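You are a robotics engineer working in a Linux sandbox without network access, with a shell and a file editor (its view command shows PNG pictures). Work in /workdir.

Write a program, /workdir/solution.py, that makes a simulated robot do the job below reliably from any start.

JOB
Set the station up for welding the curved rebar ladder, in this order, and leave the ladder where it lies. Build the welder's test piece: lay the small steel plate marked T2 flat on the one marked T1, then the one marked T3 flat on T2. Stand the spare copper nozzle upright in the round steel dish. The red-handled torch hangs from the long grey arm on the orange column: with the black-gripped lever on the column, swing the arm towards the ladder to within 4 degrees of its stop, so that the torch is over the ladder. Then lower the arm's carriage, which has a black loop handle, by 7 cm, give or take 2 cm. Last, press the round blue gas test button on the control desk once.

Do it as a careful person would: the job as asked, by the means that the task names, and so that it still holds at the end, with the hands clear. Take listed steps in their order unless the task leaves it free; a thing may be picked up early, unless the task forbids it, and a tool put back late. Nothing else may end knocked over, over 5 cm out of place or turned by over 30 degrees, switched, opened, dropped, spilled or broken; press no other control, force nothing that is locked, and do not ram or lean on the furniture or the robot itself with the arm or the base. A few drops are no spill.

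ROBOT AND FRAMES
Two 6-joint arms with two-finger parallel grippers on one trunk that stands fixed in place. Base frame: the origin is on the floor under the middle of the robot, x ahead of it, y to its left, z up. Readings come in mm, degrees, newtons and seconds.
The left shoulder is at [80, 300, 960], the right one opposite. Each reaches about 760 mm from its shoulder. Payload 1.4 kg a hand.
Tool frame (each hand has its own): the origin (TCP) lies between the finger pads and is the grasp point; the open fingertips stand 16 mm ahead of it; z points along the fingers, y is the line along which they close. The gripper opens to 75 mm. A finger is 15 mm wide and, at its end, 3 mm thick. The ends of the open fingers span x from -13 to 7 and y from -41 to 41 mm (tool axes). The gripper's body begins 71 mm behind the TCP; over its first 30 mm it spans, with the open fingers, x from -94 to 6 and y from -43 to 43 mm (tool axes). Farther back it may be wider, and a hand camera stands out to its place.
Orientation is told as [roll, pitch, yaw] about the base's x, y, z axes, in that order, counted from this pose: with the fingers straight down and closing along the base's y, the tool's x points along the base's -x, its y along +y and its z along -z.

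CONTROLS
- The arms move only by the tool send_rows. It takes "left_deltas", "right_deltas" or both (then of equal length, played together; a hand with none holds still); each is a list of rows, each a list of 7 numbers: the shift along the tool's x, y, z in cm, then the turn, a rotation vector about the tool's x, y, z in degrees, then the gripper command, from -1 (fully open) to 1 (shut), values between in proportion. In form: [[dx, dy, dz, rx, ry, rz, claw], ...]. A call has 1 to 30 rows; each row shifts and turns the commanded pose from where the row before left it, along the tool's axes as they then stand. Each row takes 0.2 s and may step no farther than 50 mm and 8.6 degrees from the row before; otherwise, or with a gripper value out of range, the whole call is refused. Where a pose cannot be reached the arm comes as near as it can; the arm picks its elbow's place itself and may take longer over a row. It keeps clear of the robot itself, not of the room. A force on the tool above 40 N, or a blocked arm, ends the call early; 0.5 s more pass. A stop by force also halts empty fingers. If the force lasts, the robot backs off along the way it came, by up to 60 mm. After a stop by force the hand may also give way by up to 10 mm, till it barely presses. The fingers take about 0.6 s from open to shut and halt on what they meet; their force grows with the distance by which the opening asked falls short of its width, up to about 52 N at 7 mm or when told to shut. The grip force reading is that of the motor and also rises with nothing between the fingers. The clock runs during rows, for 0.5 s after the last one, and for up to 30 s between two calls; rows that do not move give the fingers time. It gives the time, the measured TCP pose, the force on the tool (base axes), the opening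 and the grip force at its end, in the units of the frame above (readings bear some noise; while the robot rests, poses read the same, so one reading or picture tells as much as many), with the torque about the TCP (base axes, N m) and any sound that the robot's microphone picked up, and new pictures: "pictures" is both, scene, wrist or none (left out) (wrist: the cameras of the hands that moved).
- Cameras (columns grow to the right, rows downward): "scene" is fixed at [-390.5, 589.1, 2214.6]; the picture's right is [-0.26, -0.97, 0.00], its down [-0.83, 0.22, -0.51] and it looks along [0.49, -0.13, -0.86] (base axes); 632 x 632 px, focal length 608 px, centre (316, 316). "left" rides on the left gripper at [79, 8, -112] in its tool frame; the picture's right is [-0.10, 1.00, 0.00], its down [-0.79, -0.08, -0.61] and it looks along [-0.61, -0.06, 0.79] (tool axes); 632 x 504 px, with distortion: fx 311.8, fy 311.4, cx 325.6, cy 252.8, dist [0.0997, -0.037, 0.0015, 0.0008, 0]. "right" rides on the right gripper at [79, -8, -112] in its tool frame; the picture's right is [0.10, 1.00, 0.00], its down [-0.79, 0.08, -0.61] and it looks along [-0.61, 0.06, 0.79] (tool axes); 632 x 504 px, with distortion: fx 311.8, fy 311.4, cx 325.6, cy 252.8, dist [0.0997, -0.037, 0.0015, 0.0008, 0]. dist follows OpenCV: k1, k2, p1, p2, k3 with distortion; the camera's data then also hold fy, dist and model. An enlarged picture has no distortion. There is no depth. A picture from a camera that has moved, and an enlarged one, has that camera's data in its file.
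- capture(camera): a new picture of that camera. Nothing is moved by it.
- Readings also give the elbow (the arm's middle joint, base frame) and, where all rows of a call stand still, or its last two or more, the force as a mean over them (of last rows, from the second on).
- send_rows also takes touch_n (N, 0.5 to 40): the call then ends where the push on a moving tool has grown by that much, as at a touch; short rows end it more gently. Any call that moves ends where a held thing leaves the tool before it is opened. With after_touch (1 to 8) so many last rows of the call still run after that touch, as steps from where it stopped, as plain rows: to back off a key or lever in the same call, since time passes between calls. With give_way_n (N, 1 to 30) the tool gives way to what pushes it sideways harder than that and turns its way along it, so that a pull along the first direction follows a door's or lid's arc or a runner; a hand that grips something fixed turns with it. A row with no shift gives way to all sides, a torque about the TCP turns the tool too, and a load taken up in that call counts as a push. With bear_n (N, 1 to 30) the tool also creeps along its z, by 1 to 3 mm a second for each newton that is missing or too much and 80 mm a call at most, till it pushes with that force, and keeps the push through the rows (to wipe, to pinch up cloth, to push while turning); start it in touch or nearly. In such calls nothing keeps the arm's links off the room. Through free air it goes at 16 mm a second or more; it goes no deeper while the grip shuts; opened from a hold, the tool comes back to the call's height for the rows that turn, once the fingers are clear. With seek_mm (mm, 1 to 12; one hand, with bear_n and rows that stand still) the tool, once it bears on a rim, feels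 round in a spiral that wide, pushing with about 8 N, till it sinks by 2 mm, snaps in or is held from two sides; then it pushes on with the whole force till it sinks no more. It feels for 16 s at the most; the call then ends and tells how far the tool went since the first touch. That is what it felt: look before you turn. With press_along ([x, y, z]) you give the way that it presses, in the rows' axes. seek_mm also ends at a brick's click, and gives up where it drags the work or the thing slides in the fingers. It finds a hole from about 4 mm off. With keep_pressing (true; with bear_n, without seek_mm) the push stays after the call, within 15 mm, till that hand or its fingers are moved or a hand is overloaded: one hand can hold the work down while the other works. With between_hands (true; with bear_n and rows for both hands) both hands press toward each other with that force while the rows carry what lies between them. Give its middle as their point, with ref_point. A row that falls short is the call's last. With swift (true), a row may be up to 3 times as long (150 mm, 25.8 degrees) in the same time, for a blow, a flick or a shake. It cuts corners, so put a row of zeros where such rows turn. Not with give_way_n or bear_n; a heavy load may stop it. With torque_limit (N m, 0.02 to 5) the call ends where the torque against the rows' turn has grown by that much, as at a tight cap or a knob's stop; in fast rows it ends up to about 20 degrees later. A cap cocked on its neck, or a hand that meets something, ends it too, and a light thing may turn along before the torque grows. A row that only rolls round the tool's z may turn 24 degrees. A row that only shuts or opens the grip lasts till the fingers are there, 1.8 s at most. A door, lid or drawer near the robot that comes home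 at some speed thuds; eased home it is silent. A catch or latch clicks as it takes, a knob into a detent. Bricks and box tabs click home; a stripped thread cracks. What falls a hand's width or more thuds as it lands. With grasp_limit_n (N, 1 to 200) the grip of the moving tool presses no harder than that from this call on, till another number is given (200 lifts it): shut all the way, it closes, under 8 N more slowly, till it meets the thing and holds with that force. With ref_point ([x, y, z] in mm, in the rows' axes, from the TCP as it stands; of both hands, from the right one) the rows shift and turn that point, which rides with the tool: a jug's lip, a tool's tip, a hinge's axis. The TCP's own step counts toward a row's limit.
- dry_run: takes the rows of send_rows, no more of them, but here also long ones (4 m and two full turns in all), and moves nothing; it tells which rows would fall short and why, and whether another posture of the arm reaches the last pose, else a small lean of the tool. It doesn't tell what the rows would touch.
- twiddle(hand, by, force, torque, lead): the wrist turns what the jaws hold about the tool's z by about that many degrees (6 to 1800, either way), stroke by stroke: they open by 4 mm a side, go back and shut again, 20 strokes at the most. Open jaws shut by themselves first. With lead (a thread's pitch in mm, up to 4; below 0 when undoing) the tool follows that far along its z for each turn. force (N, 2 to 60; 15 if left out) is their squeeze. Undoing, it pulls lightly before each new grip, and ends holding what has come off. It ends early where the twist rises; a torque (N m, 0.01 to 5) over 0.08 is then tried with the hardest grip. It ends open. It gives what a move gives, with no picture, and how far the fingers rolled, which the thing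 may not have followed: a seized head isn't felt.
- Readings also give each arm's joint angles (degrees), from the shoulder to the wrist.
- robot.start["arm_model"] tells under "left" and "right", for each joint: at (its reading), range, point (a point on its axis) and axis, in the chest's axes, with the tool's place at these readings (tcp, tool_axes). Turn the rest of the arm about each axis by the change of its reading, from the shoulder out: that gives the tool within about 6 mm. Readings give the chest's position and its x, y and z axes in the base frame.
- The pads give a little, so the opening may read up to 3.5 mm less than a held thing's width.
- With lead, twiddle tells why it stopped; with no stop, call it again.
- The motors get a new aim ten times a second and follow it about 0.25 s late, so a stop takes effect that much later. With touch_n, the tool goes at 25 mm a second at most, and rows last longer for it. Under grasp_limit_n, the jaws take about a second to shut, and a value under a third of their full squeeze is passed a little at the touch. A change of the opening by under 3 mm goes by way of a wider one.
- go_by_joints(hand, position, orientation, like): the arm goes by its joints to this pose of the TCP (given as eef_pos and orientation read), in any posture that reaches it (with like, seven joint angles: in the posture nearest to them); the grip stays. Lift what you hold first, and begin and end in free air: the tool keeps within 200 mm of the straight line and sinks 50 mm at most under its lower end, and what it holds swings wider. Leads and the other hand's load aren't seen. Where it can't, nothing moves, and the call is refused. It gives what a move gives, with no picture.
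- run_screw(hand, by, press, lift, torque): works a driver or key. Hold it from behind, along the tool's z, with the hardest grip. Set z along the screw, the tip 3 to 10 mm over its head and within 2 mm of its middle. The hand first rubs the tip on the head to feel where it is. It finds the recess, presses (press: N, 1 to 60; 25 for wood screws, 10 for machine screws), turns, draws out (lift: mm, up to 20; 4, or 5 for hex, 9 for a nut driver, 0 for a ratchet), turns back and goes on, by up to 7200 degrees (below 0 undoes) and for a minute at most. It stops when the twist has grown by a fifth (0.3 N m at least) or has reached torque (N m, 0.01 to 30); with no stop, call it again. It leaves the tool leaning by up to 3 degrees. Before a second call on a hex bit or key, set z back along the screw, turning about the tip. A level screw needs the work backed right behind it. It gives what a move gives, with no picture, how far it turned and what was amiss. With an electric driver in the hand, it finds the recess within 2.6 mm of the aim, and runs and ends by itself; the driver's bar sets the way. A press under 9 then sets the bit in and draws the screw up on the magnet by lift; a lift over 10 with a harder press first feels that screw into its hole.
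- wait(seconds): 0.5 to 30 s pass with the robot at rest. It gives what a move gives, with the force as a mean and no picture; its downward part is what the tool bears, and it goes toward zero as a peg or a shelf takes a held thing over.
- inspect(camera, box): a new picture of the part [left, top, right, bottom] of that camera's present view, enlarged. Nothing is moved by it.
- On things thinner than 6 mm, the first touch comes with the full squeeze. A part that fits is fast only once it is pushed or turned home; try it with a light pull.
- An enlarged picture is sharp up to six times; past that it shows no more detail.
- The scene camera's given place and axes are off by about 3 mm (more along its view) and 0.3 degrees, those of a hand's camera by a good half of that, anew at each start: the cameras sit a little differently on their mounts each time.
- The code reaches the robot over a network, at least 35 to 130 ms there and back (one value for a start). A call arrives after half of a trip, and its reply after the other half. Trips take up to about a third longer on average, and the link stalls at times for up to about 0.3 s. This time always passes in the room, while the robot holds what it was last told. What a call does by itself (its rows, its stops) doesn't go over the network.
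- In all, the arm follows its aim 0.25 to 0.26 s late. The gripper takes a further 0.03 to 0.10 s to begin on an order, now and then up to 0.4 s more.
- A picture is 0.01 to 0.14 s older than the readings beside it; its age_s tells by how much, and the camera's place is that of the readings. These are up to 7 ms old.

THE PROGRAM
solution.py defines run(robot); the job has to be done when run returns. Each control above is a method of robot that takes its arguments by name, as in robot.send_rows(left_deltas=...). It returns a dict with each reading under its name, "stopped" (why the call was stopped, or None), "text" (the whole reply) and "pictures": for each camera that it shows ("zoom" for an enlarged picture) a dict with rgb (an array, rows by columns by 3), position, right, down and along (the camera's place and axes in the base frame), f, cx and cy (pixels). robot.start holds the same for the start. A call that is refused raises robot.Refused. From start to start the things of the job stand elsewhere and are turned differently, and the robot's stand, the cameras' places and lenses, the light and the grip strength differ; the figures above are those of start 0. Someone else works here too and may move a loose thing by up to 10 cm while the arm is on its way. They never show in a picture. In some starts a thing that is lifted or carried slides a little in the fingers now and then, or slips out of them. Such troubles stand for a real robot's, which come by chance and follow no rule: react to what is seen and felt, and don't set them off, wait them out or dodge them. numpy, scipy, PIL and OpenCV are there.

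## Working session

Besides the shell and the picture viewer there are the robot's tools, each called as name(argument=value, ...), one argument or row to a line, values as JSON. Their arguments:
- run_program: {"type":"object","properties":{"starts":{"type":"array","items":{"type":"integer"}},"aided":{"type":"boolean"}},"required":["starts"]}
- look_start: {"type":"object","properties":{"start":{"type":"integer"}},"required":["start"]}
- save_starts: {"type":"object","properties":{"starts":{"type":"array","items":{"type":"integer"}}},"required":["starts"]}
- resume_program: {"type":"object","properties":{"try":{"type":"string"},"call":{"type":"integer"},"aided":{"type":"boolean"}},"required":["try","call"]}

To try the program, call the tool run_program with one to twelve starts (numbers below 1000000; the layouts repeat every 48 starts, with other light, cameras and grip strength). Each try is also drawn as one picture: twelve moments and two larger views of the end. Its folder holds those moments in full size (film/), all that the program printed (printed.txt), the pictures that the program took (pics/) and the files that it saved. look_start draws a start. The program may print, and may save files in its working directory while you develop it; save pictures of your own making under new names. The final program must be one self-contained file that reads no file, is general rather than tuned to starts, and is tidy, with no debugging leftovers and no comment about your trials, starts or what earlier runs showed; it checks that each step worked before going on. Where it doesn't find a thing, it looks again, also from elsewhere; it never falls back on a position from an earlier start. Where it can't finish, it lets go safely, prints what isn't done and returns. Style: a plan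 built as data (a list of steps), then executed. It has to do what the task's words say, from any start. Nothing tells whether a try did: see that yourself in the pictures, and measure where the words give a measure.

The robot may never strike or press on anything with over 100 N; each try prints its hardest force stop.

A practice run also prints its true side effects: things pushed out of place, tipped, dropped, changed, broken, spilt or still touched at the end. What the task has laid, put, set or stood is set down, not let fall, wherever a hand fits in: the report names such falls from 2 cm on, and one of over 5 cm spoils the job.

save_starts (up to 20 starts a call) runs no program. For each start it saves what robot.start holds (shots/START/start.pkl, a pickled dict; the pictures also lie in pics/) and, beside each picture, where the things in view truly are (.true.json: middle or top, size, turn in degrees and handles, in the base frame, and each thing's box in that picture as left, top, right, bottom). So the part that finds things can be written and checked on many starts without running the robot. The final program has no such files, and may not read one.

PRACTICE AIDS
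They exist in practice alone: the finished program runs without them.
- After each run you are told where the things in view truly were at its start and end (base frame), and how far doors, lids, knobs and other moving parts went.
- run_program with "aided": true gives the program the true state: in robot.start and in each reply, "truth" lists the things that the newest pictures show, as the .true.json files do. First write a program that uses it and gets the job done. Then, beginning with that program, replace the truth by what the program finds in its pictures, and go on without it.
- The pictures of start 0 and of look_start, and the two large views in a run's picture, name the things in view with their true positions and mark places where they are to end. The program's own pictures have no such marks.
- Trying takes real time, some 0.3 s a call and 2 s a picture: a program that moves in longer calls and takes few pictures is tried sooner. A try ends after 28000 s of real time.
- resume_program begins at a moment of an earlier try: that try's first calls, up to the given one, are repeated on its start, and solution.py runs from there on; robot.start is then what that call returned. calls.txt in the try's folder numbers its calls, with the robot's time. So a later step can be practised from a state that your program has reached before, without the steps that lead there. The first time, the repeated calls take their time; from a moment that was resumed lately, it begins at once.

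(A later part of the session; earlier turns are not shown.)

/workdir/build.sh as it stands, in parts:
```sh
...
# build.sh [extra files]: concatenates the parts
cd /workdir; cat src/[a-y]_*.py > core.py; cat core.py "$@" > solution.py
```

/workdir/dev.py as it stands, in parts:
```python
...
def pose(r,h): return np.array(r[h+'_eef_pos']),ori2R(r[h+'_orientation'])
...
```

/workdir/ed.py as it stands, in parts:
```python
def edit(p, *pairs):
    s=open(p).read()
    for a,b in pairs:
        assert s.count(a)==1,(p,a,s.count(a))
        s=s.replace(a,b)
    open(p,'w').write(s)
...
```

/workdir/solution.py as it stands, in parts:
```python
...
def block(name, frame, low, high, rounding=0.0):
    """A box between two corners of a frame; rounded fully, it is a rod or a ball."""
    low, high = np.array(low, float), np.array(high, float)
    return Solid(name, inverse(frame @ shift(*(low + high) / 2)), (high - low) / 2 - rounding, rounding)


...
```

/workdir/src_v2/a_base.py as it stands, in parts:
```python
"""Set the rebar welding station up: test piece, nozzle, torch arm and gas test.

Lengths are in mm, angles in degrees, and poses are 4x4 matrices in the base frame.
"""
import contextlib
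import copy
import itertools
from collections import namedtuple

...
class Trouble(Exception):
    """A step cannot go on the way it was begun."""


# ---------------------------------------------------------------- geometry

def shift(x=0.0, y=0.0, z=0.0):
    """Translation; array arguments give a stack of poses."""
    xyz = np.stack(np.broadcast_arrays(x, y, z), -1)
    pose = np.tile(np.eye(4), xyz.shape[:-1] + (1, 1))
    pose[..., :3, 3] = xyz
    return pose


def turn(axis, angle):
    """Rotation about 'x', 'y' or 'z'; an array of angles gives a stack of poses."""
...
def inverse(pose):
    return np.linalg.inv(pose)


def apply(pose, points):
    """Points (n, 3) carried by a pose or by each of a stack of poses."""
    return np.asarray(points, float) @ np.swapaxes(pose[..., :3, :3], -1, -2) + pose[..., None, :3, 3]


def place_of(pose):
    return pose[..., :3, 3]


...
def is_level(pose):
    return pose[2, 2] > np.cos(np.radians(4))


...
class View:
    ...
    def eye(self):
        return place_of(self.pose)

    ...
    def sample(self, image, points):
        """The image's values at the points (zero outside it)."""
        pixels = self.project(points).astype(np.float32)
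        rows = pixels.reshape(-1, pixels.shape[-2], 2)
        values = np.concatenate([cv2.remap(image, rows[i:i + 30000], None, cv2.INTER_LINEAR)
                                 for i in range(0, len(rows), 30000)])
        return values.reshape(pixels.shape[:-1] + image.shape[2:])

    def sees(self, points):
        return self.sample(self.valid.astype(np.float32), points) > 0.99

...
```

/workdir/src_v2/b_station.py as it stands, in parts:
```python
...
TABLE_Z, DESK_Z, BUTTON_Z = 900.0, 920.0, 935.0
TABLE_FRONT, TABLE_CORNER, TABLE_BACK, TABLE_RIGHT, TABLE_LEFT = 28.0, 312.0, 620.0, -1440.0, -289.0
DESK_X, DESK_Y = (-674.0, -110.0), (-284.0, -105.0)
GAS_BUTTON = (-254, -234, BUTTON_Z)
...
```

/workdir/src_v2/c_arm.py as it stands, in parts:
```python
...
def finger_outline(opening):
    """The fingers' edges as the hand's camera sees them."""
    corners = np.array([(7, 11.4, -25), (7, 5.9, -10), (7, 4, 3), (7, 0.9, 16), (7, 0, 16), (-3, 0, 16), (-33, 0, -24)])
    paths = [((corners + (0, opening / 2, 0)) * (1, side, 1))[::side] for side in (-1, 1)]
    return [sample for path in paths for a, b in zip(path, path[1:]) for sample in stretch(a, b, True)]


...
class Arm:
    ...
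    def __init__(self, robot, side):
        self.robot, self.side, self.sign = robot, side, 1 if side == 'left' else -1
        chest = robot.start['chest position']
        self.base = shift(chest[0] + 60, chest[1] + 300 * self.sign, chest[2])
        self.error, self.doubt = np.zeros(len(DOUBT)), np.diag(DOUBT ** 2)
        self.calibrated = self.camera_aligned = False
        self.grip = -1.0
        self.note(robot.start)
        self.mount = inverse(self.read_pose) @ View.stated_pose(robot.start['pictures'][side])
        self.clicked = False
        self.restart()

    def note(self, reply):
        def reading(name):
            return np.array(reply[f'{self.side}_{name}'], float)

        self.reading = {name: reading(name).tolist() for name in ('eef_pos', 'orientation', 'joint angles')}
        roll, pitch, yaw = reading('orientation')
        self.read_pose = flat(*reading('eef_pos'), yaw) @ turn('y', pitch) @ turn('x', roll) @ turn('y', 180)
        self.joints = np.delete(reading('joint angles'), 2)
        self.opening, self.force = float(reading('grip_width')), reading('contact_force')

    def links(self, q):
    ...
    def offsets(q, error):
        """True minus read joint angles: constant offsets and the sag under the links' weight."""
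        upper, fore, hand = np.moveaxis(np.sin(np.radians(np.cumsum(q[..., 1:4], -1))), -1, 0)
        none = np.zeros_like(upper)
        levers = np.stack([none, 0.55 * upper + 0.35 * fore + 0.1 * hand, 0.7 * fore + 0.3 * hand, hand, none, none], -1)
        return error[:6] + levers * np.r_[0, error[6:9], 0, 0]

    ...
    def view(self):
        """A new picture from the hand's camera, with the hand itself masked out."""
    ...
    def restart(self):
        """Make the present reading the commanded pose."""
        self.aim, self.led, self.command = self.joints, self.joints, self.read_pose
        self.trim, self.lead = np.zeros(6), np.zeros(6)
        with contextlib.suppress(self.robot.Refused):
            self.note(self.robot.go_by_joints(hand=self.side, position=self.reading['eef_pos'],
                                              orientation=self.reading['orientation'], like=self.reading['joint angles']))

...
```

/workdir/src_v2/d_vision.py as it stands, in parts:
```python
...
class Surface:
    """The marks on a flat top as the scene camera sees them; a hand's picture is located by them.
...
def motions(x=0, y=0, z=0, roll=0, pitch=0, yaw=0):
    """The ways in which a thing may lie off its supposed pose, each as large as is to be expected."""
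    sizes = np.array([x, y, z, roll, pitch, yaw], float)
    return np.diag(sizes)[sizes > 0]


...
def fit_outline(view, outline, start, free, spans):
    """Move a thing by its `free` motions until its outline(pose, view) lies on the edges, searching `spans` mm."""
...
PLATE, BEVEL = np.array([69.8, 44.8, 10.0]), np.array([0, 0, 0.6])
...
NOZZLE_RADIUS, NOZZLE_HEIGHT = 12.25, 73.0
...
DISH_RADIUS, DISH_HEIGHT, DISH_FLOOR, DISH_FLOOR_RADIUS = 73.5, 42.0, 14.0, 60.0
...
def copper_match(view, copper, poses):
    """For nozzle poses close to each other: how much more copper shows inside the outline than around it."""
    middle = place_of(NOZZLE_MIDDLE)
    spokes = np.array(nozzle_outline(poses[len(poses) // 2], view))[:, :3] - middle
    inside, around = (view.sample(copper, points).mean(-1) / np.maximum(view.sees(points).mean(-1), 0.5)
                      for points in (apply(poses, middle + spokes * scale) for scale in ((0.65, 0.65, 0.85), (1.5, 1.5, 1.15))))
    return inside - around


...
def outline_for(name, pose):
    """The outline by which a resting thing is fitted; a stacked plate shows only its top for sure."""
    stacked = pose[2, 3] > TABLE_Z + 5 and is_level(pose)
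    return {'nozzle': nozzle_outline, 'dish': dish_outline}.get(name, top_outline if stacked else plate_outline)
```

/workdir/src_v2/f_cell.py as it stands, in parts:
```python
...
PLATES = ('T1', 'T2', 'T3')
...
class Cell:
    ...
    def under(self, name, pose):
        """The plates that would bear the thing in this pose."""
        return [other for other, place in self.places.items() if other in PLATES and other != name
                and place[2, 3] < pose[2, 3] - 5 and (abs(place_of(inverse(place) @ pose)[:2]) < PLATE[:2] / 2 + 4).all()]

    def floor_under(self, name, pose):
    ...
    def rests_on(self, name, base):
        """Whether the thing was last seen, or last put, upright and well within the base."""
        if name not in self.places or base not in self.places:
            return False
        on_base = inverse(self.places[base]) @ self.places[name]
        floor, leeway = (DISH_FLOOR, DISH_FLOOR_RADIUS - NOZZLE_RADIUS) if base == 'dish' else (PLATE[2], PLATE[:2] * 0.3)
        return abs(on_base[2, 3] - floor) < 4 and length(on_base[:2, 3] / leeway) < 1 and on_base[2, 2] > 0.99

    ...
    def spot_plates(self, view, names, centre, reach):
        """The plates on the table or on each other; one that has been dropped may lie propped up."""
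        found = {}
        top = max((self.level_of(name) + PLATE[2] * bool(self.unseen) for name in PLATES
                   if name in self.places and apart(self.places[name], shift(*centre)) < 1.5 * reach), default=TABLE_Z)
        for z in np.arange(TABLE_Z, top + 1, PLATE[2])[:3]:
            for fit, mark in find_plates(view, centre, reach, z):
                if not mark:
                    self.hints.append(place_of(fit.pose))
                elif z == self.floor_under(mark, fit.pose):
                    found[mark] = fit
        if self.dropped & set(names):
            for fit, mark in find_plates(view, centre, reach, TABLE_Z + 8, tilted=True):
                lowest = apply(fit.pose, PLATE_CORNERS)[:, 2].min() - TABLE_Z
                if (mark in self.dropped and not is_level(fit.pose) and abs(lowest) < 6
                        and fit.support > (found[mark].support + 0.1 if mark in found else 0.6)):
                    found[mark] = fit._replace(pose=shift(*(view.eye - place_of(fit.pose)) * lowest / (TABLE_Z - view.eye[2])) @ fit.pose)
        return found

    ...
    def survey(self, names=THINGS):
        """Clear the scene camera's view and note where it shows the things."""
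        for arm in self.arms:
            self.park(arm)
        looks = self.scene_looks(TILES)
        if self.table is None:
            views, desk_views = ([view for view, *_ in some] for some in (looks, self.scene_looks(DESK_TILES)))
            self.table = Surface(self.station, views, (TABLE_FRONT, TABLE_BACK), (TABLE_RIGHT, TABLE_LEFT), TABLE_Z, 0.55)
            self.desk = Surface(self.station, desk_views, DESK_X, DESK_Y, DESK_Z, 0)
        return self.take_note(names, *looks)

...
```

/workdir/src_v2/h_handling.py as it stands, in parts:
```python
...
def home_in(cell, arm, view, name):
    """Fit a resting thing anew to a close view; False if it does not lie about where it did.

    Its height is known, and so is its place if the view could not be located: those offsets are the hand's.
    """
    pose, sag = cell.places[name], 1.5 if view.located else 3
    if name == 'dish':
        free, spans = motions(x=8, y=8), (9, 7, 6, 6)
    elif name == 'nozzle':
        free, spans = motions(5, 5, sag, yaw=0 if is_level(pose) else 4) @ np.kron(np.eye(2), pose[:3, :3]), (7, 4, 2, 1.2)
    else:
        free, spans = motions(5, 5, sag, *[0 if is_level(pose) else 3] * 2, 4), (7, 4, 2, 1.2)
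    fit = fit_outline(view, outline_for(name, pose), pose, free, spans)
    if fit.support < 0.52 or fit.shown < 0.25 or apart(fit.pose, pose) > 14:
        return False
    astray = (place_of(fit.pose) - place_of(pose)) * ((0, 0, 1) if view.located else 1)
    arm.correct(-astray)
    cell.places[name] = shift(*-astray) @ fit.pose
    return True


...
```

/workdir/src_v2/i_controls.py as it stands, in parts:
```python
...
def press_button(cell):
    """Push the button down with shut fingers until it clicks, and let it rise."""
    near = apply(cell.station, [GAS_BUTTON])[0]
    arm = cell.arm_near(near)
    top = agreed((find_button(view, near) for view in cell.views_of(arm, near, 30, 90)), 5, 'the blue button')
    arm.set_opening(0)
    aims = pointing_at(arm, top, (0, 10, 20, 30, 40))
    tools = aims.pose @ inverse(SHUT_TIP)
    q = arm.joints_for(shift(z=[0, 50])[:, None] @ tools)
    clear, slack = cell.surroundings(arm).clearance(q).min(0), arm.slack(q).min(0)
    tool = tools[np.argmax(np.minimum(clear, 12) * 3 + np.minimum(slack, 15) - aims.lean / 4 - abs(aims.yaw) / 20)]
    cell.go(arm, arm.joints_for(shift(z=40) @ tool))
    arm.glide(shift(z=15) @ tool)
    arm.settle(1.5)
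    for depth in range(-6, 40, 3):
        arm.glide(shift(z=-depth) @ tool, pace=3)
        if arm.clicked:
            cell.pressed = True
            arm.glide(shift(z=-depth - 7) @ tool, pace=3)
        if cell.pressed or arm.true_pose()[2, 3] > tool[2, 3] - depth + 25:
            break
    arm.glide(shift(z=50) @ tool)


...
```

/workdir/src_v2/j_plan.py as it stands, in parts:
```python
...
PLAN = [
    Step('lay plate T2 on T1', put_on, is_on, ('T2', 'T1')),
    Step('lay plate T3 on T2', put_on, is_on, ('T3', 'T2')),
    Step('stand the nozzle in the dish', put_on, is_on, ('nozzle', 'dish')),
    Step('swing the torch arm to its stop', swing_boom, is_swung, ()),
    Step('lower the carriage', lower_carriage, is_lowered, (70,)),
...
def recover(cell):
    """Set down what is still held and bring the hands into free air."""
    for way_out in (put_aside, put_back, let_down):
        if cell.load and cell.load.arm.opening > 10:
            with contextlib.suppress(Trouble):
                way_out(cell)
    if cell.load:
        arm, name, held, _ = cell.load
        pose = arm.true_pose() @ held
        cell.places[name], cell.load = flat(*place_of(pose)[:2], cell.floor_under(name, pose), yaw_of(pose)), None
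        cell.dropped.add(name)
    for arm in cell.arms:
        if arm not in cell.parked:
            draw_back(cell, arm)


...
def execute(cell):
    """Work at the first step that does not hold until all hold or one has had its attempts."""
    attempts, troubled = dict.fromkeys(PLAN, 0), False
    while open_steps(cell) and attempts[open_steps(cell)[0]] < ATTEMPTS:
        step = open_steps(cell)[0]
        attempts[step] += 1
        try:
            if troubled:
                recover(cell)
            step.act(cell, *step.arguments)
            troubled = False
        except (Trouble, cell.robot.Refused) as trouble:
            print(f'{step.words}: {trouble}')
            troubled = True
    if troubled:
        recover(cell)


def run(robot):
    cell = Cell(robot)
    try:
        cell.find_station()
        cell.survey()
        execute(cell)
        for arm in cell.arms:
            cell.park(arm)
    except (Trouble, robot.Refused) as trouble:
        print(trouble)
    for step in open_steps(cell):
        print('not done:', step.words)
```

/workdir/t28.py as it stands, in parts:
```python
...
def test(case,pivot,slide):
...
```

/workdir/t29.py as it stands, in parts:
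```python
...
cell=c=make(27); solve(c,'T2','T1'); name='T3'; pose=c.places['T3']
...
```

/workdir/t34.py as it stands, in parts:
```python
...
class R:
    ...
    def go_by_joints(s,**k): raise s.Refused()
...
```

```bash
cd /workdir && cat > /tmp/e.py <<'EOF'
import sys; sys.path.insert(0,'/workdir')
from ed import *
edit('src/a_base.py',
('''"""Set the rebar welding station up: test piece, nozzle, torch arm and gas test.

Lengths are in mm, angles in degrees, and poses are 4x4 matrices in the base frame.
"""''',
'''"""Set the rebar welding station up: test piece, nozzle, torch arm and gas test.

The scene camera finds the station and the loose things, and maps the marks on the table and the desk.
Each picture from a hand's camera is located by those marks, which calibrates that arm as it goes.
PLAN, at the end, lists the steps; each has an action and a test of whether its outcome holds.

Lengths are in mm, angles in degrees, and poses are 4x4 matrices in the base frame.
"""'''))
edit('src/c_arm.py',
('''        levers = np.stack([none, 0.55 * upper + 0.35 * fore + 0.1 * hand, 0.7 * fore + 0.3 * hand, hand, none, none], -1)
        return error[:6] + levers * np.r_[0, error[6:9], 0, 0]''',
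'''        levers = [none, 0.55 * upper + 0.35 * fore + 0.1 * hand, 0.7 * fore + 0.3 * hand, hand, none, none]
        return error[:6] + np.stack(levers, -1) * np.r_[0, error[6:9], 0, 0]'''),
('''            self.note(self.robot.go_by_joints(hand=self.side, position=self.reading['eef_pos'],
                                              orientation=self.reading['orientation'], like=self.reading['joint angles']))''',
'''            self.note(self.robot.go_by_joints(hand=self.side, **self.reading))'''),
('''        self.reading = {name: reading(name).tolist() for name in ('eef_pos', 'orientation', 'joint angles')}
''','''        self.reading = dict(position=reading('eef_pos').tolist(), orientation=reading('orientation').tolist(),
                            like=reading('joint angles').tolist())
'''),
('''        self.opening, self.force = float(reading('grip_width')), reading('contact_force')
''','''        self.opening = float(reading('grip_width'))
'''),
('''        self.calibrated = self.camera_aligned = False
        self.grip = -1.0
''','''        self.calibrated = self.camera_aligned = self.clicked = False
        self.grip = -1.0
'''),
('''        self.clicked = False
        self.restart()
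''','''        self.restart()
'''),
('''    corners = np.array([(7, 11.4, -25), (7, 5.9, -10), (7, 4, 3), (7, 0.9, 16), (7, 0, 16), (-3, 0, 16), (-33, 0, -24)])
''','''    corners = np.array([(7, 11.4, -25), (7, 5.9, -10), (7, 4, 3), (7, 0.9, 16),
                        (7, 0, 16), (-3, 0, 16), (-33, 0, -24)])
'''))
edit('src/d_vision.py',
('''    inside, around = (view.sample(copper, points).mean(-1) / np.maximum(view.sees(points).mean(-1), 0.5)
                      for points in (apply(poses, middle + spokes * scale) for scale in ((0.65, 0.65, 0.85), (1.5, 1.5, 1.15))))
    return inside - around''',
'''
    def share(scale):
        points = apply(poses, middle + spokes * scale)
        return view.sample(copper, points).mean(-1) / np.maximum(view.sees(points).mean(-1), 0.5)

    return share((0.65, 0.65, 0.85)) - share((1.5, 1.5, 1.15))'''))
edit('src/f_cell.py',
('''        return [block(name, pose @ turn('z', yaw), (61, -19, 0), (72, 19, DISH_HEIGHT)) for yaw in range(0, 360, 30)] + \\
            [block('table', pose, (-48, -48, 0), (48, 48, DISH_FLOOR))]''',
'''        wall = [block(name, pose @ turn('z', yaw), (61, -19, 0), (72, 19, DISH_HEIGHT)) for yaw in range(0, 360, 30)]
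        return wall + [block('table', pose, (-48, -48, 0), (48, 48, DISH_FLOOR))]'''),
('''        return [other for other, place in self.places.items() if other in PLATES and other != name
                and place[2, 3] < pose[2, 3] - 5 and (abs(place_of(inverse(place) @ pose)[:2]) < PLATE[:2] / 2 + 4).all()]''',
'''        return [other for other, place in self.places.items()
                if other in PLATES and other != name and place[2, 3] < pose[2, 3] - 5
                and (abs(place_of(inverse(place) @ pose)[:2]) < PLATE[:2] / 2 + 4).all()]'''),
('''        floor, leeway = (DISH_FLOOR, DISH_FLOOR_RADIUS - NOZZLE_RADIUS) if base == 'dish' else (PLATE[2], PLATE[:2] * 0.3)
''','''        floor = DISH_FLOOR if base == 'dish' else PLATE[2]
        leeway = DISH_FLOOR_RADIUS - NOZZLE_RADIUS if base == 'dish' else PLATE[:2] * 0.3
'''),
('''                    found[mark] = fit._replace(pose=shift(*(view.eye - place_of(fit.pose)) * lowest / (TABLE_Z - view.eye[2])) @ fit.pose)
''','''                    along_sight = (view.eye - place_of(fit.pose)) * lowest / (TABLE_Z - view.eye[2])
                    found[mark] = fit._replace(pose=shift(*along_sight) @ fit.pose)
'''),
('''            self.table = Surface(self.station, views, (TABLE_FRONT, TABLE_BACK), (TABLE_RIGHT, TABLE_LEFT), TABLE_Z, 0.55)
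''','''            self.table = Surface(self.station, views, TABLE_X, TABLE_Y, TABLE_Z, 0.55)
'''))
edit('src/b_station.py',
('''DESK_X, DESK_Y =''','''TABLE_X, TABLE_Y = (TABLE_FRONT, TABLE_BACK), (TABLE_RIGHT, TABLE_LEFT)
DESK_X, DESK_Y ='''))
edit('src/h_handling.py',
('''        free, spans = motions(5, 5, sag, yaw=0 if is_level(pose) else 4) @ np.kron(np.eye(2), pose[:3, :3]), (7, 4, 2, 1.2)
    else:
        free, spans = motions(5, 5, sag, *[0 if is_level(pose) else 3] * 2, 4), (7, 4, 2, 1.2)
    fit = fit_outline(view, outline_for(name, pose), pose, free, spans)
''','''        free = motions(5, 5, sag, yaw=4 * tilted) @ np.kron(np.eye(2), pose[:3, :3])
    else:
        free = motions(5, 5, sag, 3 * tilted, 3 * tilted, 4)
    fit = fit_outline(view, outline_for(name, pose), pose, free, (9, 7, 6, 6) if name == 'dish' else (7, 4, 2, 1.2))
'''),
('''        free, spans = motions(x=8, y=8), (9, 7, 6, 6)
''','''        free = motions(x=8, y=8)
'''),
('''    pose, sag = cell.places[name], 1.5 if view.located else 3
''','''    pose, sag = cell.places[name], 1.5 if view.located else 3
    tilted = not is_level(pose)
'''))
edit('src/i_controls.py',
('''shift(z=-depth - 7)''','''shift(z=-depth - 14)'''))
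edit('src/j_plan.py',
('''        except (Trouble, cell.robot.Refused) as trouble:''','''        except (*SETBACKS, cell.robot.Refused) as trouble:'''),
('''    except (Trouble, robot.Refused) as trouble:''','''    except (*SETBACKS, robot.Refused) as trouble:'''),
('''            with contextlib.suppress(Trouble):''','''            with contextlib.suppress(*SETBACKS):'''))
edit('src/a_base.py',
('''    """A step cannot go on the way it was begun."""
''','''    """A step cannot go on the way it was begun."""


# A fit or a plan that has nothing to work on ends in one of the last two.
SETBACKS = (Trouble, ValueError, cv2.error)
'''))
EOF
python3 /tmp/e.py && grep -n "\.force\|\.reading" src/*.py dev_trace.py devlog.py t*.py | cut -c1-160 | head; ./build.sh && python3 lint.py solution.py; awk 'length > 120 {print FILENAME":"FNR": "length}' src/*.py; python3 -c "import solution"
```

```text
src/c_arm.py:61:        self.reading = dict(position=reading('eef_pos').tolist(), orientation=reading('orientation').tolist(),
src/c_arm.py:194:            self.note(self.robot.go_by_joints(hand=self.side, **self.reading))
```

run_program(
  starts=[96,99,102,103,105],
)

```text
start 96: the program ran to its end; ended at 416 s after 210 calls; force stops 0; side effects: none; picture: runs/033_start96/film.png
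truly, at the start (base frame, mm): steel test coupon middle [463.0, 116.0, 905.0], turned -26.0 degrees; steel test coupon middle [580.0, 129.0, 905.0], turned 60.0 degrees; steel test coupon middle [546.0, -11.0, 905.0], turned 93.0 degrees; copper gas nozzle middle [608.0, -378.0, 936.0], turned -23.0 degrees; steel parts dish middle [386.0, -221.0, 921.0], turned -178.0 degrees; torch swing lever middle [273.0, 952.0, 1192.0], turned to 25.0 degrees (shut 0.0, open 32.0); torch lift carriage middle [279.0, 909.0, 1257.0], slid to 90.0 (shut -8.0, open 100.0); gas test button middle [18.0, 725.0, 930.0], slid to -0.0 (shut 0.0, open 5.0); curved rebar ladder middle [1295.0, -295.0, 913.0], turned 180.0 degrees; wire brush middle [605.0, 460.0, 920.0], turned -87.0 degrees; spanner middle [665.0, 390.0, 904.0], turned -96.0 degrees
truly, at the end (base frame, mm): steel test coupon middle [582.0, 129.0, 915.0], turned 40.0 degrees; steel test coupon middle [580.0, 129.0, 905.0], turned 60.0 degrees; steel test coupon middle [584.0, 129.0, 925.0], turned 40.0 degrees; copper gas nozzle middle [393.0, -218.0, 951.0], turned -11.0 degrees; steel parts dish middle [386.0, -221.0, 921.0], turned -178.0 degrees; torch swing lever middle [270.0, 953.0, 1192.0], turned to 0.0 degrees (shut 0.0, open 32.0); torch lift carriage middle [257.0, 911.0, 1189.0], slid to 22.1 (shut -8.0, open 100.0); gas test button middle [18.0, 725.0, 930.0], slid to -0.0 (shut 0.0, open 5.0); curved rebar ladder middle [1295.0, -295.0, 913.0], turned 180.0 degrees; weld button middle [110.0, 725.0, 930.0], slid to -0.0 (shut 0.0, open 5.0); pusher valve knob middle [110.0, 815.0, 938.0], turned to 0.0 degrees (shut 0.0, open 76.0); torch arm middle [336.0, 852.0, 1274.0], slid to 100.0 (shut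 0.0, open 220.0); clamp valve knob middle [18.0, 815.0, 938.0], turned to 0.0 degrees (shut 0.0, open 76.0); wire brush middle [605.0, 460.0, 920.0], turned -87.0 degrees; bend button middle [-74.0, 725.0, 930.0], slid to -0.0 (shut 0.0, open 5.0); current dial middle [-74.0, 815.0, 941.0], turned to 0.0 degrees (shut 0.0, open 240.0)
truly, parts that move: torch swing lever turns from 0 (shut) to 32 (open) degrees: 25 at the start, -0 to 25 on the way, 0 at the end; torch lift carriage slides from -8 (shut) to 100 (open) mm: 90 at the start, 22.1 to 90 on the way, 22.1 at the end; gas test button slides from 0 (shut) to 5 (open) mm: -0 at the start, -0 to 5 on the way, -0 at the end; weld button slides from 0 (shut) to 5 (open) mm: -0 at the start, -0 to -0 on the way, -0 at the end; bend button slides from 0 (shut) to 5 (open) mm: -0 at the start, -0 to -0 on the way, -0 at the end; pusher valve knob turns from 0 (shut) to 76 (open) degrees: 0 at the start, 0 to 0 on the way, 0 at the end; clamp valve knob turns from 0 (shut) to 76 (open) degrees: 0 at the start, 0 to 0 on the way, 0 at the end; return button slides from 0 (shut) to 5 (open) mm: -0 at the start, -0 to -0 on the way, -0 at the end

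start 99: the program ran to its end; ended at 416 s after 204 calls; force stops 0; side effects: none; picture: runs/033_start99/film.png
truly, at the start (base frame, mm): steel test coupon middle [495.0, 304.0, 905.0], turned -137.0 degrees; steel test coupon middle [389.0, 84.0, 905.0], turned 46.0 degrees; steel test coupon middle [486.0, -59.0, 905.0], turned 54.0 degrees; copper gas nozzle middle [587.0, -384.0, 936.0], turned -117.0 degrees; steel parts dish middle [611.0, -218.0, 921.0], turned 38.0 degrees; torch swing lever middle [273.0, 952.0, 1192.0], turned to 25.0 degrees (shut 0.0, open 32.0); torch lift carriage middle [279.0, 909.0, 1257.0], slid to 90.0 (shut -8.0, open 100.0); gas test button middle [18.0, 725.0, 930.0], slid to -0.0 (shut 0.0, open 5.0); curved rebar ladder middle [1295.0, -295.0, 913.0], turned 180.0 degrees; wire brush middle [605.0, 460.0, 920.0], turned -87.0 degrees; spanner middle [665.0, 390.0, 904.0], turned -96.0 degrees; ribbed cross bar middle [595.0, 27.0, 904.0], turned -88.0 degrees; ribbed cross bar middle [625.0, 39.0, 904.0], turned -89.0 degrees; ribbed cross bar middle [655.0, 51.0, 904.0], turned -91.0 degrees
truly, at the end (base frame, mm): steel test coupon middle [390.0, 82.0, 915.0], turned -134.0 degrees; steel test coupon middle [388.0, 83.0, 925.0], turned 47.0 degrees; copper gas nozzle middle [625.0, -216.0, 951.0], turned -101.0 degrees; steel parts dish middle [611.0, -218.0, 921.0], turned 38.0 degrees; torch swing lever middle [270.0, 953.0, 1192.0], turned to 0.0 degrees (shut 0.0, open 32.0); torch lift carriage middle [257.0, 911.0, 1189.0], slid to 22.2 (shut -8.0, open 100.0); gas test button middle [18.0, 725.0, 930.0], slid to -0.0 (shut 0.0, open 5.0); curved rebar ladder middle [1295.0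, -295.0, 913.0], turned 180.0 degrees; weld button middle [110.0, 725.0, 930.0], slid to -0.0 (shut 0.0, open 5.0); wire brush middle [605.0, 460.0, 920.0], turned -87.0 degrees; pusher valve knob middle [110.0, 815.0, 938.0], turned to 0.0 degrees (shut 0.0, open 76.0); spanner middle [665.0, 390.0, 904.0], turned -96.0 degrees; torch arm middle [336.0, 852.0, 1274.0], slid to 100.0 (shut 0.0, open 220.0); clamp valve knob middle [18.0, 815.0, 938.0], turned to 0.0 degrees (shut 0.0, open 76.0)
truly, parts that move: torch swing lever turns from 0 (shut) to 32 (open) degrees: 25 at the start, -0 to 25 on the way, 0 at the end; torch lift carriage slides from -8 (shut) to 100 (open) mm: 90 at the start, 22.2 to 90 on the way, 22.2 at the end; gas test button slides from 0 (shut) to 5 (open) mm: -0 at the start, -0 to 5 on the way, -0 at the end; weld button slides from 0 (shut) to 5 (open) mm: -0 at the start, -0 to -0 on the way, -0 at the end; pusher valve knob turns from 0 (shut) to 76 (open) degrees: 0 at the start, 0 to 0 on the way, 0 at the end; clamp valve knob turns from 0 (shut) to 76 (open) degrees: 0 at the start, 0 to 0 on the way, 0 at the end; near outer centring finger slides from 0 (shut) to 170 (open) mm: 0 at the start, 0 to 0 on the way, 0 at the end; bend button slides from 0 (shut) to 5 (open) mm: -0 at the start, -0 to -0 on the way, -0 at the end

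start 102: the program ran to its end; ended at 429 s after 223 calls; force stops 0; side effects: none; picture: runs/033_start102/film.png
truly, at the start (base frame, mm): steel test coupon middle [665.0, 115.0, 905.0], turned 170.0 degrees; steel test coupon middle [502.0, -44.0, 905.0], turned 144.0 degrees; steel test coupon middle [599.0, -8.0, 905.0], turned 7.0 degrees; copper gas nozzle middle [716.0, -419.0, 936.0], turned -172.0 degrees; steel parts dish middle [586.0, -221.0, 921.0], turned 99.0 degrees; torch swing lever middle [273.0, 952.0, 1192.0], turned to 25.0 degrees (shut 0.0, open 32.0); torch lift carriage middle [279.0, 909.0, 1257.0], slid to 90.0 (shut -8.0, open 100.0); gas test button middle [18.0, 725.0, 930.0], slid to -0.0 (shut 0.0, open 5.0); curved rebar ladder middle [1295.0, -295.0, 913.0], turned 180.0 degrees; wire brush middle [605.0, 460.0, 920.0], turned -87.0 degrees; spanner middle [665.0, 390.0, 904.0], turned -96.0 degrees
truly, at the end (base frame, mm): steel test coupon middle [506.0, -46.0, 915.0], turned 144.0 degrees; steel test coupon middle [502.0, -44.0, 905.0], turned 144.0 degrees; steel test coupon middle [504.0, -45.0, 925.0], turned -26.0 degrees; copper gas nozzle middle [590.0, -220.0, 951.0], turned -150.0 degrees; steel parts dish middle [586.0, -221.0, 921.0], turned 99.0 degrees; torch swing lever middle [270.0, 953.0, 1192.0], turned to 0.0 degrees (shut 0.0, open 32.0); torch lift carriage middle [257.0, 911.0, 1188.0], slid to 21.0 (shut -8.0, open 100.0); gas test button middle [18.0, 725.0, 930.0], slid to -0.0 (shut 0.0, open 5.0); curved rebar ladder middle [1295.0, -295.0, 913.0], turned 180.0 degrees; weld button middle [110.0, 725.0, 930.0], slid to -0.0 (shut 0.0, open 5.0); wire brush middle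 [605.0, 460.0, 920.0], turned -87.0 degrees; pusher valve knob middle [110.0, 815.0, 938.0], turned to 0.0 degrees (shut 0.0, open 76.0); torch arm middle [336.0, 852.0, 1273.0], slid to 100.0 (shut 0.0, open 220.0); spanner middle [665.0, 390.0, 904.0], turned -96.0 degrees; clamp valve knob middle [18.0, 815.0, 938.0], turned to 0.0 degrees (shut 0.0, open 76.0)
truly, parts that move: torch swing lever turns from 0 (shut) to 32 (open) degrees: 25 at the start, -0 to 25 on the way, 0 at the end; torch lift carriage slides from -8 (shut) to 100 (open) mm: 90 at the start, 21 to 90 on the way, 21 at the end; gas test button slides from 0 (shut) to 5 (open) mm: -0 at the start, -0 to 5 on the way, -0 at the end; weld button slides from 0 (shut) to 5 (open) mm: -0 at the start, -0 to -0 on the way, -0 at the end; pusher valve knob turns from 0 (shut) to 76 (open) degrees: 0 at the start, 0 to 0 on the way, 0 at the end; clamp valve knob turns from 0 (shut) to 76 (open) degrees: 0 at the start, 0 to 0 on the way, 0 at the end; near outer centring finger slides from 0 (shut) to 170 (open) mm: 0 at the start, 0 to 0 on the way, 0 at the end; bend button slides from 0 (shut) to 5 (open) mm: -0 at the start, -0 to -0 on the way, -0 at the end
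lay plate T2 on T1: the left arm was stopped: out of reach
lay plate T3 on T2: the right arm was stopped: out of reach

start 103: the program ran to its end; ended at 775 s after 372 calls; force stops 0; side effects: none; picture: runs/033_start103/film.png
truly, at the start (base frame, mm): steel test coupon middle [563.0, 137.0, 905.0], turned -162.0 degrees; steel test coupon middle [492.0, -71.0, 905.0], turned -40.0 degrees; steel test coupon middle [507.0, -192.0, 905.0], turned -166.0 degrees; copper gas nozzle middle [603.0, -472.0, 936.0], turned 61.0 degrees; steel parts dish middle [746.0, -453.0, 921.0], turned 140.0 degrees; torch swing lever middle [423.0, 902.0, 1192.0], turned to 25.0 degrees (shut 0.0, open 32.0); torch lift carriage middle [429.0, 859.0, 1257.0], slid to 90.0 (shut -8.0, open 100.0); gas test button middle [168.0, 675.0, 930.0], slid to -0.0 (shut 0.0, open 5.0); curved rebar ladder middle [1445.0, -345.0, 913.0], turned 180.0 degrees; ribbed cross bar middle [745.0, -187.0, 904.0], turned -88.0 degrees; wire brush middle [755.0, 410.0, 920.0], turned -87.0 degrees; weld button middle [260.0, 675.0, 930.0], slid to -0.0 (shut 0.0, open 5.0); ribbed cross bar middle [775.0, -175.0, 904.0], turned -89.0 degrees; spanner middle [815.0, 340.0, 904.0], turned -96.0 degrees; ribbed cross bar middle [805.0, -163.0, 904.0], turned -91.0 degrees
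truly, at the end (base frame, mm): steel test coupon middle [493.0, -73.0, 915.0], turned 140.0 degrees; steel test coupon middle [492.0, -71.0, 905.0], turned -40.0 degrees; steel test coupon middle [493.0, -72.0, 925.0], turned 141.0 degrees; copper gas nozzle middle [749.0, -455.0, 951.0], turned 39.0 degrees; steel parts dish middle [746.0, -453.0, 921.0], turned 140.0 degrees; torch swing lever middle [420.0, 903.0, 1192.0], turned to 0.0 degrees (shut 0.0, open 32.0); torch lift carriage middle [407.0, 861.0, 1187.0], slid to 19.8 (shut -8.0, open 100.0); gas test button middle [168.0, 675.0, 930.0], slid to -0.0 (shut 0.0, open 5.0); curved rebar ladder middle [1445.0, -345.0, 913.0], turned 180.0 degrees; weld button middle [260.0, 675.0, 930.0], slid to -0.0 (shut 0.0, open 5.0); pusher valve knob middle [260.0, 765.0, 938.0], turned to 0.0 degrees (shut 0.0, open 76.0); bend button middle [76.0, 675.0, 930.0], slid to -0.0 (shut 0.0, open 5.0); clamp valve knob middle [168.0, 765.0, 938.0], turned to 0.0 degrees (shut 0.0, open 76.0); current dial middle [76.0, 765.0, 941.0], turned to 0.0 degrees (shut 0.0, open 240.0); return button middle [-16.0, 675.0, 930.0], slid to -0.0 (shut 0.0, open 5.0); torch arm middle [486.0, 802.0, 1272.0], slid to 100.0 (shut 0.0, open 220.0)
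truly, parts that move: torch swing lever turns from 0 (shut) to 32 (open) degrees: 25 at the start, -0 to 25 on the way, 0 at the end; torch lift carriage slides from -8 (shut) to 100 (open) mm: 90 at the start, 19.8 to 90 on the way, 19.8 at the end; gas test button slides from 0 (shut) to 5 (open) mm: -0 at the start, -0 to 5 on the way, -0 at the end; weld button slides from 0 (shut) to 5 (open) mm: -0 at the start, -0 to -0 on the way, -0 at the end; pusher valve knob turns from 0 (shut) to 76 (open) degrees: 0 at the start, 0 to 0 on the way, 0 at the end; bend button slides from 0 (shut) to 5 (open) mm: -0 at the start, -0 to -0 on the way, -0 at the end; clamp valve knob turns from 0 (shut) to 76 (open) degrees: 0 at the start, 0 to 0 on the way, 0 at the end; current dial turns from 0 (shut) to 240 (open) degrees: 0 at the start, 0 to 0 on the way, 0 at the end
stand the nozzle in the dish: nozzle cannot be brought onto dish
stand the nozzle in the dish: nozzle cannot be brought onto dish
stand the nozzle in the dish: nozzle cannot be brought onto dish
stand the nozzle in the dish: nozzle cannot be set down as it is held

start 105: the program ran to its end; ended at 428 s after 204 calls; force stops 0; side effects: none; picture: runs/033_start105/film.png
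truly, at the start (base frame, mm): steel test coupon middle [517.0, -240.0, 905.0], turned 127.0 degrees; steel test coupon middle [453.0, -402.0, 905.0], turned -102.0 degrees; steel test coupon middle [335.0, -564.0, 905.0], turned -39.0 degrees; copper gas nozzle middle [269.0, -838.0, 936.0], turned -168.0 degrees; steel parts dish middle [184.0, -591.0, 921.0], turned 141.0 degrees; torch swing lever middle [831.0, 233.0, 1192.0], turned to 25.0 degrees (shut 0.0, open 32.0); torch lift carriage middle [805.0, 198.0, 1257.0], slid to 90.0 (shut -8.0, open 100.0); gas test button middle [490.0, 252.0, 930.0], slid to -0.0 (shut 0.0, open 5.0); curved rebar ladder middle [672.0, -1372.0, 913.0], turned 135.0 degrees; bend button middle [425.0, 317.0, 930.0], slid to -0.0 (shut 0.0, open 5.0); return button middle [360.0, 383.0, 930.0], slid to -0.0 (shut 0.0, open 5.0); current dial middle [489.0, 381.0, 941.0], turned to 0.0 degrees (shut 0.0, open 240.0); welder switch middle [424.0, 446.0, 938.0], turned to 0.0 degrees (shut 0.0, open 76.0); weld button middle [555.0, 187.0, 930.0], slid to -0.0 (shut 0.0, open 5.0); ribbed cross bar middle [451.0, -602.0, 904.0], turned -133.0 degrees; ribbed cross bar middle [481.0, -615.0, 904.0], turned -134.0 degrees
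truly, at the end (base frame, mm): steel test coupon middle [454.0, -403.0, 915.0], turned 78.0 degrees; steel test coupon middle [453.0, -402.0, 905.0], turned -102.0 degrees; steel test coupon middle [454.0, -403.0, 925.0], turned -83.0 degrees; copper gas nozzle middle [187.0, -597.0, 951.0], turned -168.0 degrees; steel parts dish middle [184.0, -591.0, 921.0], turned 141.0 degrees; torch swing lever middle [829.0, 235.0, 1192.0], turned to 0.0 degrees (shut 0.0, open 32.0); torch lift carriage middle [790.0, 214.0, 1187.0], slid to 19.9 (shut -8.0, open 100.0); gas test button middle [490.0, 252.0, 930.0], slid to -0.0 (shut 0.0, open 5.0); curved rebar ladder middle [672.0, -1372.0, 913.0], turned 135.0 degrees; return button middle [360.0, 383.0, 930.0], slid to -0.0 (shut 0.0, open 5.0); welder switch middle [424.0, 446.0, 938.0], turned to 0.0 degrees (shut 0.0, open 76.0); bend button middle [425.0, 317.0, 930.0], slid to -0.0 (shut 0.0, open 5.0); current dial middle [489.0, 381.0, 941.0], turned to 0.0 degrees (shut 0.0, open 240.0); clamp valve knob middle [554.0, 316.0, 938.0], turned to 0.0 degrees (shut 0.0, open 76.0)
truly, parts that move: torch swing lever turns from 0 (shut) to 32 (open) degrees: 25 at the start, -0 to 25 on the way, 0 at the end; torch lift carriage slides from -8 (shut) to 100 (open) mm: 90 at the start, 19.9 to 90 on the way, 19.9 at the end; gas test button slides from 0 (shut) to 5 (open) mm: -0 at the start, -0 to 5 on the way, -0 at the end; bend button slides from 0 (shut) to 5 (open) mm: -0 at the start, -0 to -0 on the way, -0 at the end; return button slides from 0 (shut) to 5 (open) mm: -0 at the start, -0 to -0 on the way, -0 at the end; current dial turns from 0 (shut) to 240 (open) degrees: 0 at the start, 0 to 0 on the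 way, 0 at the end; welder switch turns from 0 (shut) to 76 (open) degrees: 0 at the start, 0 to 0 on the way, 0 at the end; weld button slides from 0 (shut) to 5 (open) mm: -0 at the start, -0 to -0 on the way, -0 at the end
```

```bash
cd /workdir && cp solution.py fallback_solution.py && ls runs/033_start103 && ls runs/033_start103/pics | wc -l && sed -n 60,200p runs/033_start103/calls.txt | cut -c1-150
```

```text
calls.txt
film
film.png
pics
printed.txt
solution.py
168
60 122.0 s send_rows
61 122.9 s send_rows
62 123.7 s send_rows
63 123.8 s capture
64 127.1 s send_rows
65 127.9 s send_rows
66 128.0 s capture
67 129.6 s send_rows
68 130.5 s send_rows
69 131.9 s send_rows
70 132.7 s send_rows
71 134.7 s send_rows
72 136.3 s send_rows
73 143.1 s send_rows
74 143.9 s send_rows
75 144.0 s capture
76 152.2 s send_rows
77 152.3 s capture
78 155.5 s send_rows
79 155.6 s capture
80 158.3 s send_rows
81 165.4 s send_rows
82 167.9 s send_rows
83 168.7 s send_rows
84 168.8 s capture
85 170.7 s send_rows
86 171.5 s send_rows
87 172.5 s send_rows
88 173.3 s send_rows
89 174.8 s send_rows
90 176.9 s send_rows
91 177.8 s send_rows
92 177.9 s capture
93 182.7 s send_rows
94 183.5 s send_rows
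95 184.4 s send_rows
96 184.6 s capture
97 185.8 s send_rows
98 185.9 s capture
99 192.5 s send_rows
100 192.6 s capture
101 194.8 s send_rows
102 195.6 s send_rows
103 196.5 s send_rows
104 197.8 s send_rows
105 199.0 s send_rows
106 200.0 s send_rows
107 201.2 s send_rows
108 203.7 s send_rows
109 204.6 s send_rows
110 205.8 s send_rows
111 208.0 s send_rows
112 209.0 s send_rows
113 215.7 s send_rows
114 218.7 s send_rows
115 218.8 s capture
116 222.0 s send_rows
117 222.1 s capture
118 229.2 s send_rows
119 230.6 s send_rows
120 230.7 s capture
121 239.4 s send_rows
122 241.8 s send_rows
123 242.0 s capture
124 244.9 s send_rows
125 245.0 s capture
126 252.1 s send_rows
127 253.6 s send_rows
128 253.7 s capture
129 256.7 s send_rows
130 263.1 s send_rows
131 263.9 s send_rows
132 264.8 s send_rows
133 264.9 s capture
134 266.7 s send_rows
135 267.5 s send_rows
136 268.5 s send_rows
137 269.4 s send_rows
138 270.6 s send_rows
139 272.8 s send_rows
140 273.6 s send_rows
141 273.7 s capture
142 279.8 s send_rows
143 280.6 s send_rows
144 280.7 s capture
145 287.1 s send_rows
146 287.2 s capture
147 289.4 s send_rows
148 290.2 s send_rows
149 291.1 s send_rows
150 292.0 s send_rows
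151 293.5 s send_rows
152 294.5 s send_rows
153 295.5 s send_rows
154 296.7 s send_rows
155 299.1 s send_rows
156 299.9 s send_rows
157 301.1 s send_rows
158 303.6 s send_rows
159 304.7 s send_rows
160 311.4 s send_rows
161 313.5 s send_rows
162 313.7 s capture
163 320.9 s send_rows
164 323.3 s send_rows
165 323.4 s capture
166 332.2 s send_rows
167 334.6 s send_rows
168 334.8 s capture
169 337.7 s send_rows
170 337.8 s capture
171 345.0 s send_rows
172 346.5 s send_rows
173 346.6 s capture
174 349.9 s send_rows
175 356.3 s send_rows
176 357.1 s send_rows
177 357.9 s send_rows
178 358.0 s capture
179 359.9 s send_rows
180 360.7 s send_rows
181 361.7 s send_rows
182 362.6 s send_rows
183 364.0 s send_rows
184 366.2 s send_rows
185 367.0 s send_rows
186 367.1 s capture
187 373.0 s send_rows
188 373.1 s capture
189 379.9 s send_rows
190 380.0 s capture
191 382.2 s send_rows
192 383.0 s send_rows
193 384.4 s send_rows
194 385.4 s send_rows
195 386.4 s send_rows
196 387.6 s send_rows
197 390.0 s send_rows
198 390.8 s send_rows
199 392.0 s send_rows
200 394.3 s send_rows
```

```bash
cd /workdir && grep -n "go_by" runs/033_start102/calls.txt | cut -c1-200; cat dev_trace.py | head -80
```

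```text
1:1 0.8 s go_by_joints
2:2 1.6 s go_by_joints
54:54 81.6 s go_by_joints
91:91 151.1 s go_by_joints
"""Wraps functions of core so that a try leaves a trace and its views."""
import core, pickle, time, functools, traceback, os, cv2
import numpy as np
from devlog import Log
def brief(x):
    if isinstance(x, core.Arm): return x.side
    if isinstance(x, core.View): return f'view{getattr(x,"no","")}'
    if isinstance(x, (core.Cell, core.Surface)): return ''
    if isinstance(x, core.Move): return f'Move({x.cost:.0f} {x.arm.side} open={x.opening} lean={np.degrees(np.arccos(-x.tool[2,2])):.0f} at={core.place_of(x.tool@core.FINGERTIP).round().tolist()} spot={brief(x.spot)})'
    if isinstance(x, core.Load): return f'Load({x.name} {brief(core.to_vector(x.held))})'
    if isinstance(x, core.Fit): return f'Fit({brief(x.pose)} sup={x.support:.2f} shown={x.shown:.2f})'
    if isinstance(x, np.ndarray):
        if x.shape == (4, 4):
            tilt = np.degrees(np.arccos(np.clip(x[2, 2], -1, 1)))
            return '<%.1f %.1f %.1f y%.0f t%.1f>' % (*x[:3, 3], core.yaw_of(x), tilt)
        return str(x.round(1).tolist()).replace(' ', '') if x.size < 8 else f'arr{x.shape}'
    if isinstance(x, (list, tuple, set)): return '[' + ' '.join(brief(y) for y in list(x)[:8]) + ']'
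    if isinstance(x, float): return f'{x:.2f}'
    if callable(x): return getattr(x, '__name__', 'f')
    return str(x)
def attach(robot, names):
    robot = Log(robot); depth = [0]; os.makedirs('views', exist_ok=True); robot.views = []
    def wrap(owner, name):
        fn = getattr(owner, name, None)
        if fn is None: return
        @functools.wraps(fn)
        def w(*a, **k):
            head = ' ' * depth[0] + f"{name}({' '.join(brief(x) for x in a)} {' '.join(f'{p}={brief(v)}' for p, v in k.items())})"
            n, t = robot.n, time.process_time(); big = name in BIG
            if big: robot.say(head + ' {')
            depth[0] += 1
            try: r = fn(*a, **k)
            except Exception as e:
                robot.say(head, 'RAISED', repr(e)); raise
            finally: depth[0] -= 1
            if isinstance(r, core.View) and not hasattr(r, 'no'):
                r.no = robot.n; robot.views.append((r, robot.last.get('truth')))
            extra = ''
            if name == 'settle': extra = brief(core.to_vector(core.inverse(a[0].aimed_pose()) @ a[0].true_pose())) + f' calls={robot.n - n}'
            if name == 'glide': extra = 'off' + brief(core.place_of(a[0].true_pose()) - core.place_of(a[0].aimed_pose()))
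            if name == 'check_hold': extra = brief(a[0].load)
            if name == 'take_note': extra = ' '.join(f'{k}{brief(a[0].places[k])}' for k in r)
            dt = time.process_time() - t
            robot.say((' ' * depth[0] + '} ' + name) if big else head, '->', brief(r), extra, f'[{dt:.0f}s]' if dt > 2 else '')
            return r
        setattr(owner, name, w)
    for n in names:
        o, _, f = n.rpartition('.')
        wrap(getattr(core, o) if o else core, f)
    core.PLAN[:] = [s._replace(act=getattr(core, s.act.__name__)) for s in core.PLAN]
    robot.joints = []; send = core.Arm.send
    def send2(arm, aims, pace, rest=0):
        try: send(arm, aims, pace, rest)
        finally: robot.joints.append((robot.n, arm.side, arm.led.copy(), arm.aim.copy(), arm.joints.copy(), arm.opening, arm.grip, len(aims), pace))
    core.Arm.send = send2
    fo = core.fit_outline
    def fit_outline(view, outline, pose, free, spans):
        r = fo(view, outline, pose, free, spans)
        if len(spans) >= 4: robot.say(' ' * depth[0], 'fit', brief(view), brief(pose), '->', brief(r), 'moved', brief(core.to_vector(core.inverse(pose) @ r.pose))); view.fits = getattr(view, 'fits', []) + [(np.array(outline(r.pose, view)), pose, r.pose)]
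        return r
    core.fit_outline = fit_outline
    return robot
BIG = {'put_on', 'deliver', 'put_aside', 'see_boom', 'grip_bar', 'pick', 'carry', 'set_down', 'find', 'survey', 'push', 'swing_boom', 'lower_carriage', 'press_button', 'stack', 'stand_nozzle', 'recover', 'work_bar', 'right_nozzle'}
NAMES = list(BIG - {'find', 'survey'}) + ['Cell.find', 'Cell.survey', 'Cell.take_note', 'Cell.enlarged', 'Cell.park', 'Cell.view', 'Arm.view', 'Arm.settle', 'Arm.glide', 'Surface.locate', 'plan_move', 'best_goal', 'check_hold', 'read_swing', 'read_handle', 'find_button', 'plan_push', 'home_in', 'let_down']
def dump(robot, cell=None):
    pickle.dump(robot.joints, open('joints.pkl', 'wb'))
    for v, truth in robot.views:
        ok, png = cv2.imencode('.png', v.rgb); d = dict(v.__dict__); d['rgb'] = png; d['valid'] = np.packbits(v.valid); d['truth'] = truth; d.pop('grey', None)
        pickle.dump(d, open(f'views/{v.no}.pkl', 'wb'))
def load(path):
    d = pickle.load(open(path, 'rb')); v = core.View.__new__(core.View); d['rgb'] = cv2.imdecode(d['rgb'], 1)
    d['valid'] = np.unpackbits(d['valid'])[:d['rgb'].shape[0] * d['rgb'].shape[1]].reshape(d['rgb'].shape[:2]); v.__dict__.update(d); v.grey = np.log(core.blur(v.rgb.mean(2) + 12, 0.8)); return v
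```

```bash
cd /workdir && ls runs/033_start103/pics | grep png | tr '\n' ' '; python3 - <<'EOF'
import cv2, glob, numpy as np
fs=sorted(glob.glob('runs/033_start103/pics/*right.png'))
import re
sel=[f for f in fs]
print(len(sel))
EOF
```

```text
000_left.png 000_right.png 000_scene.png 007_zoom.png 008_zoom.png 009_zoom.png 010_zoom.png 011_zoom.png 012_zoom.png 013_zoom.png 014_zoom.png 015_zoom.png 016_zoom.png 017_zoom.png 018_zoom.png 022_left.png 025_left.png 029_left.png 039_left.png 043_left.png 057_left.png 063_right.png 065_right.png 069_right.png 079_right.png 082_right.png 093_right.png 096_right.png 098_right.png 104_right.png 113_right.png 118_right.png 120_right.png 122_right.png 140_right.png 142_right.png 146_right.png 149_right.png 152_right.png 155_right.png 161_right.png 169_right.png 173_right.png 175_right.png 193_right.png 196_right.png 200_right.png 202_right.png 205_right.png 211_right.png 219_right.png 222_right.png 224_right.png 239_right.png 242_right.png 246_right.png 248_right.png 251_right.png 256_right.png 264_right.png 266_right.png 278_right.png 281_right.png 285_right.png 289_right.png 298_right.png 301_right.png 310_right.png 316_left.png 318_left.png 320_left.png 322_left.png 324_left.png 328_left.png 357_left.png 359_left.png 361_left.png 365_left.png 389_left.png 391_left.png 393_left.png 396_left.png 401_left.png 403_left.png 48
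```

```bash
cd /workdir && python3 - <<'EOF'
import cv2, numpy as np
ns=[93,96,104,113,118,120,122,161,169,173,175,219]
ims=[]
for n in ns:
    im=cv2.imread(f'runs/033_start103/pics/{n:03d}_right.png'); im=cv2.resize(im,(474,378)); cv2.putText(im,str(n),(5,25),0,0.8,(0,255,255),2); ims.append(im)
cv2.imwrite('v/m.png',np.vstack([np.hstack(ims[i:i+3]) for i in range(0,12,3)]))
EOF
```

```text
(no output)
```

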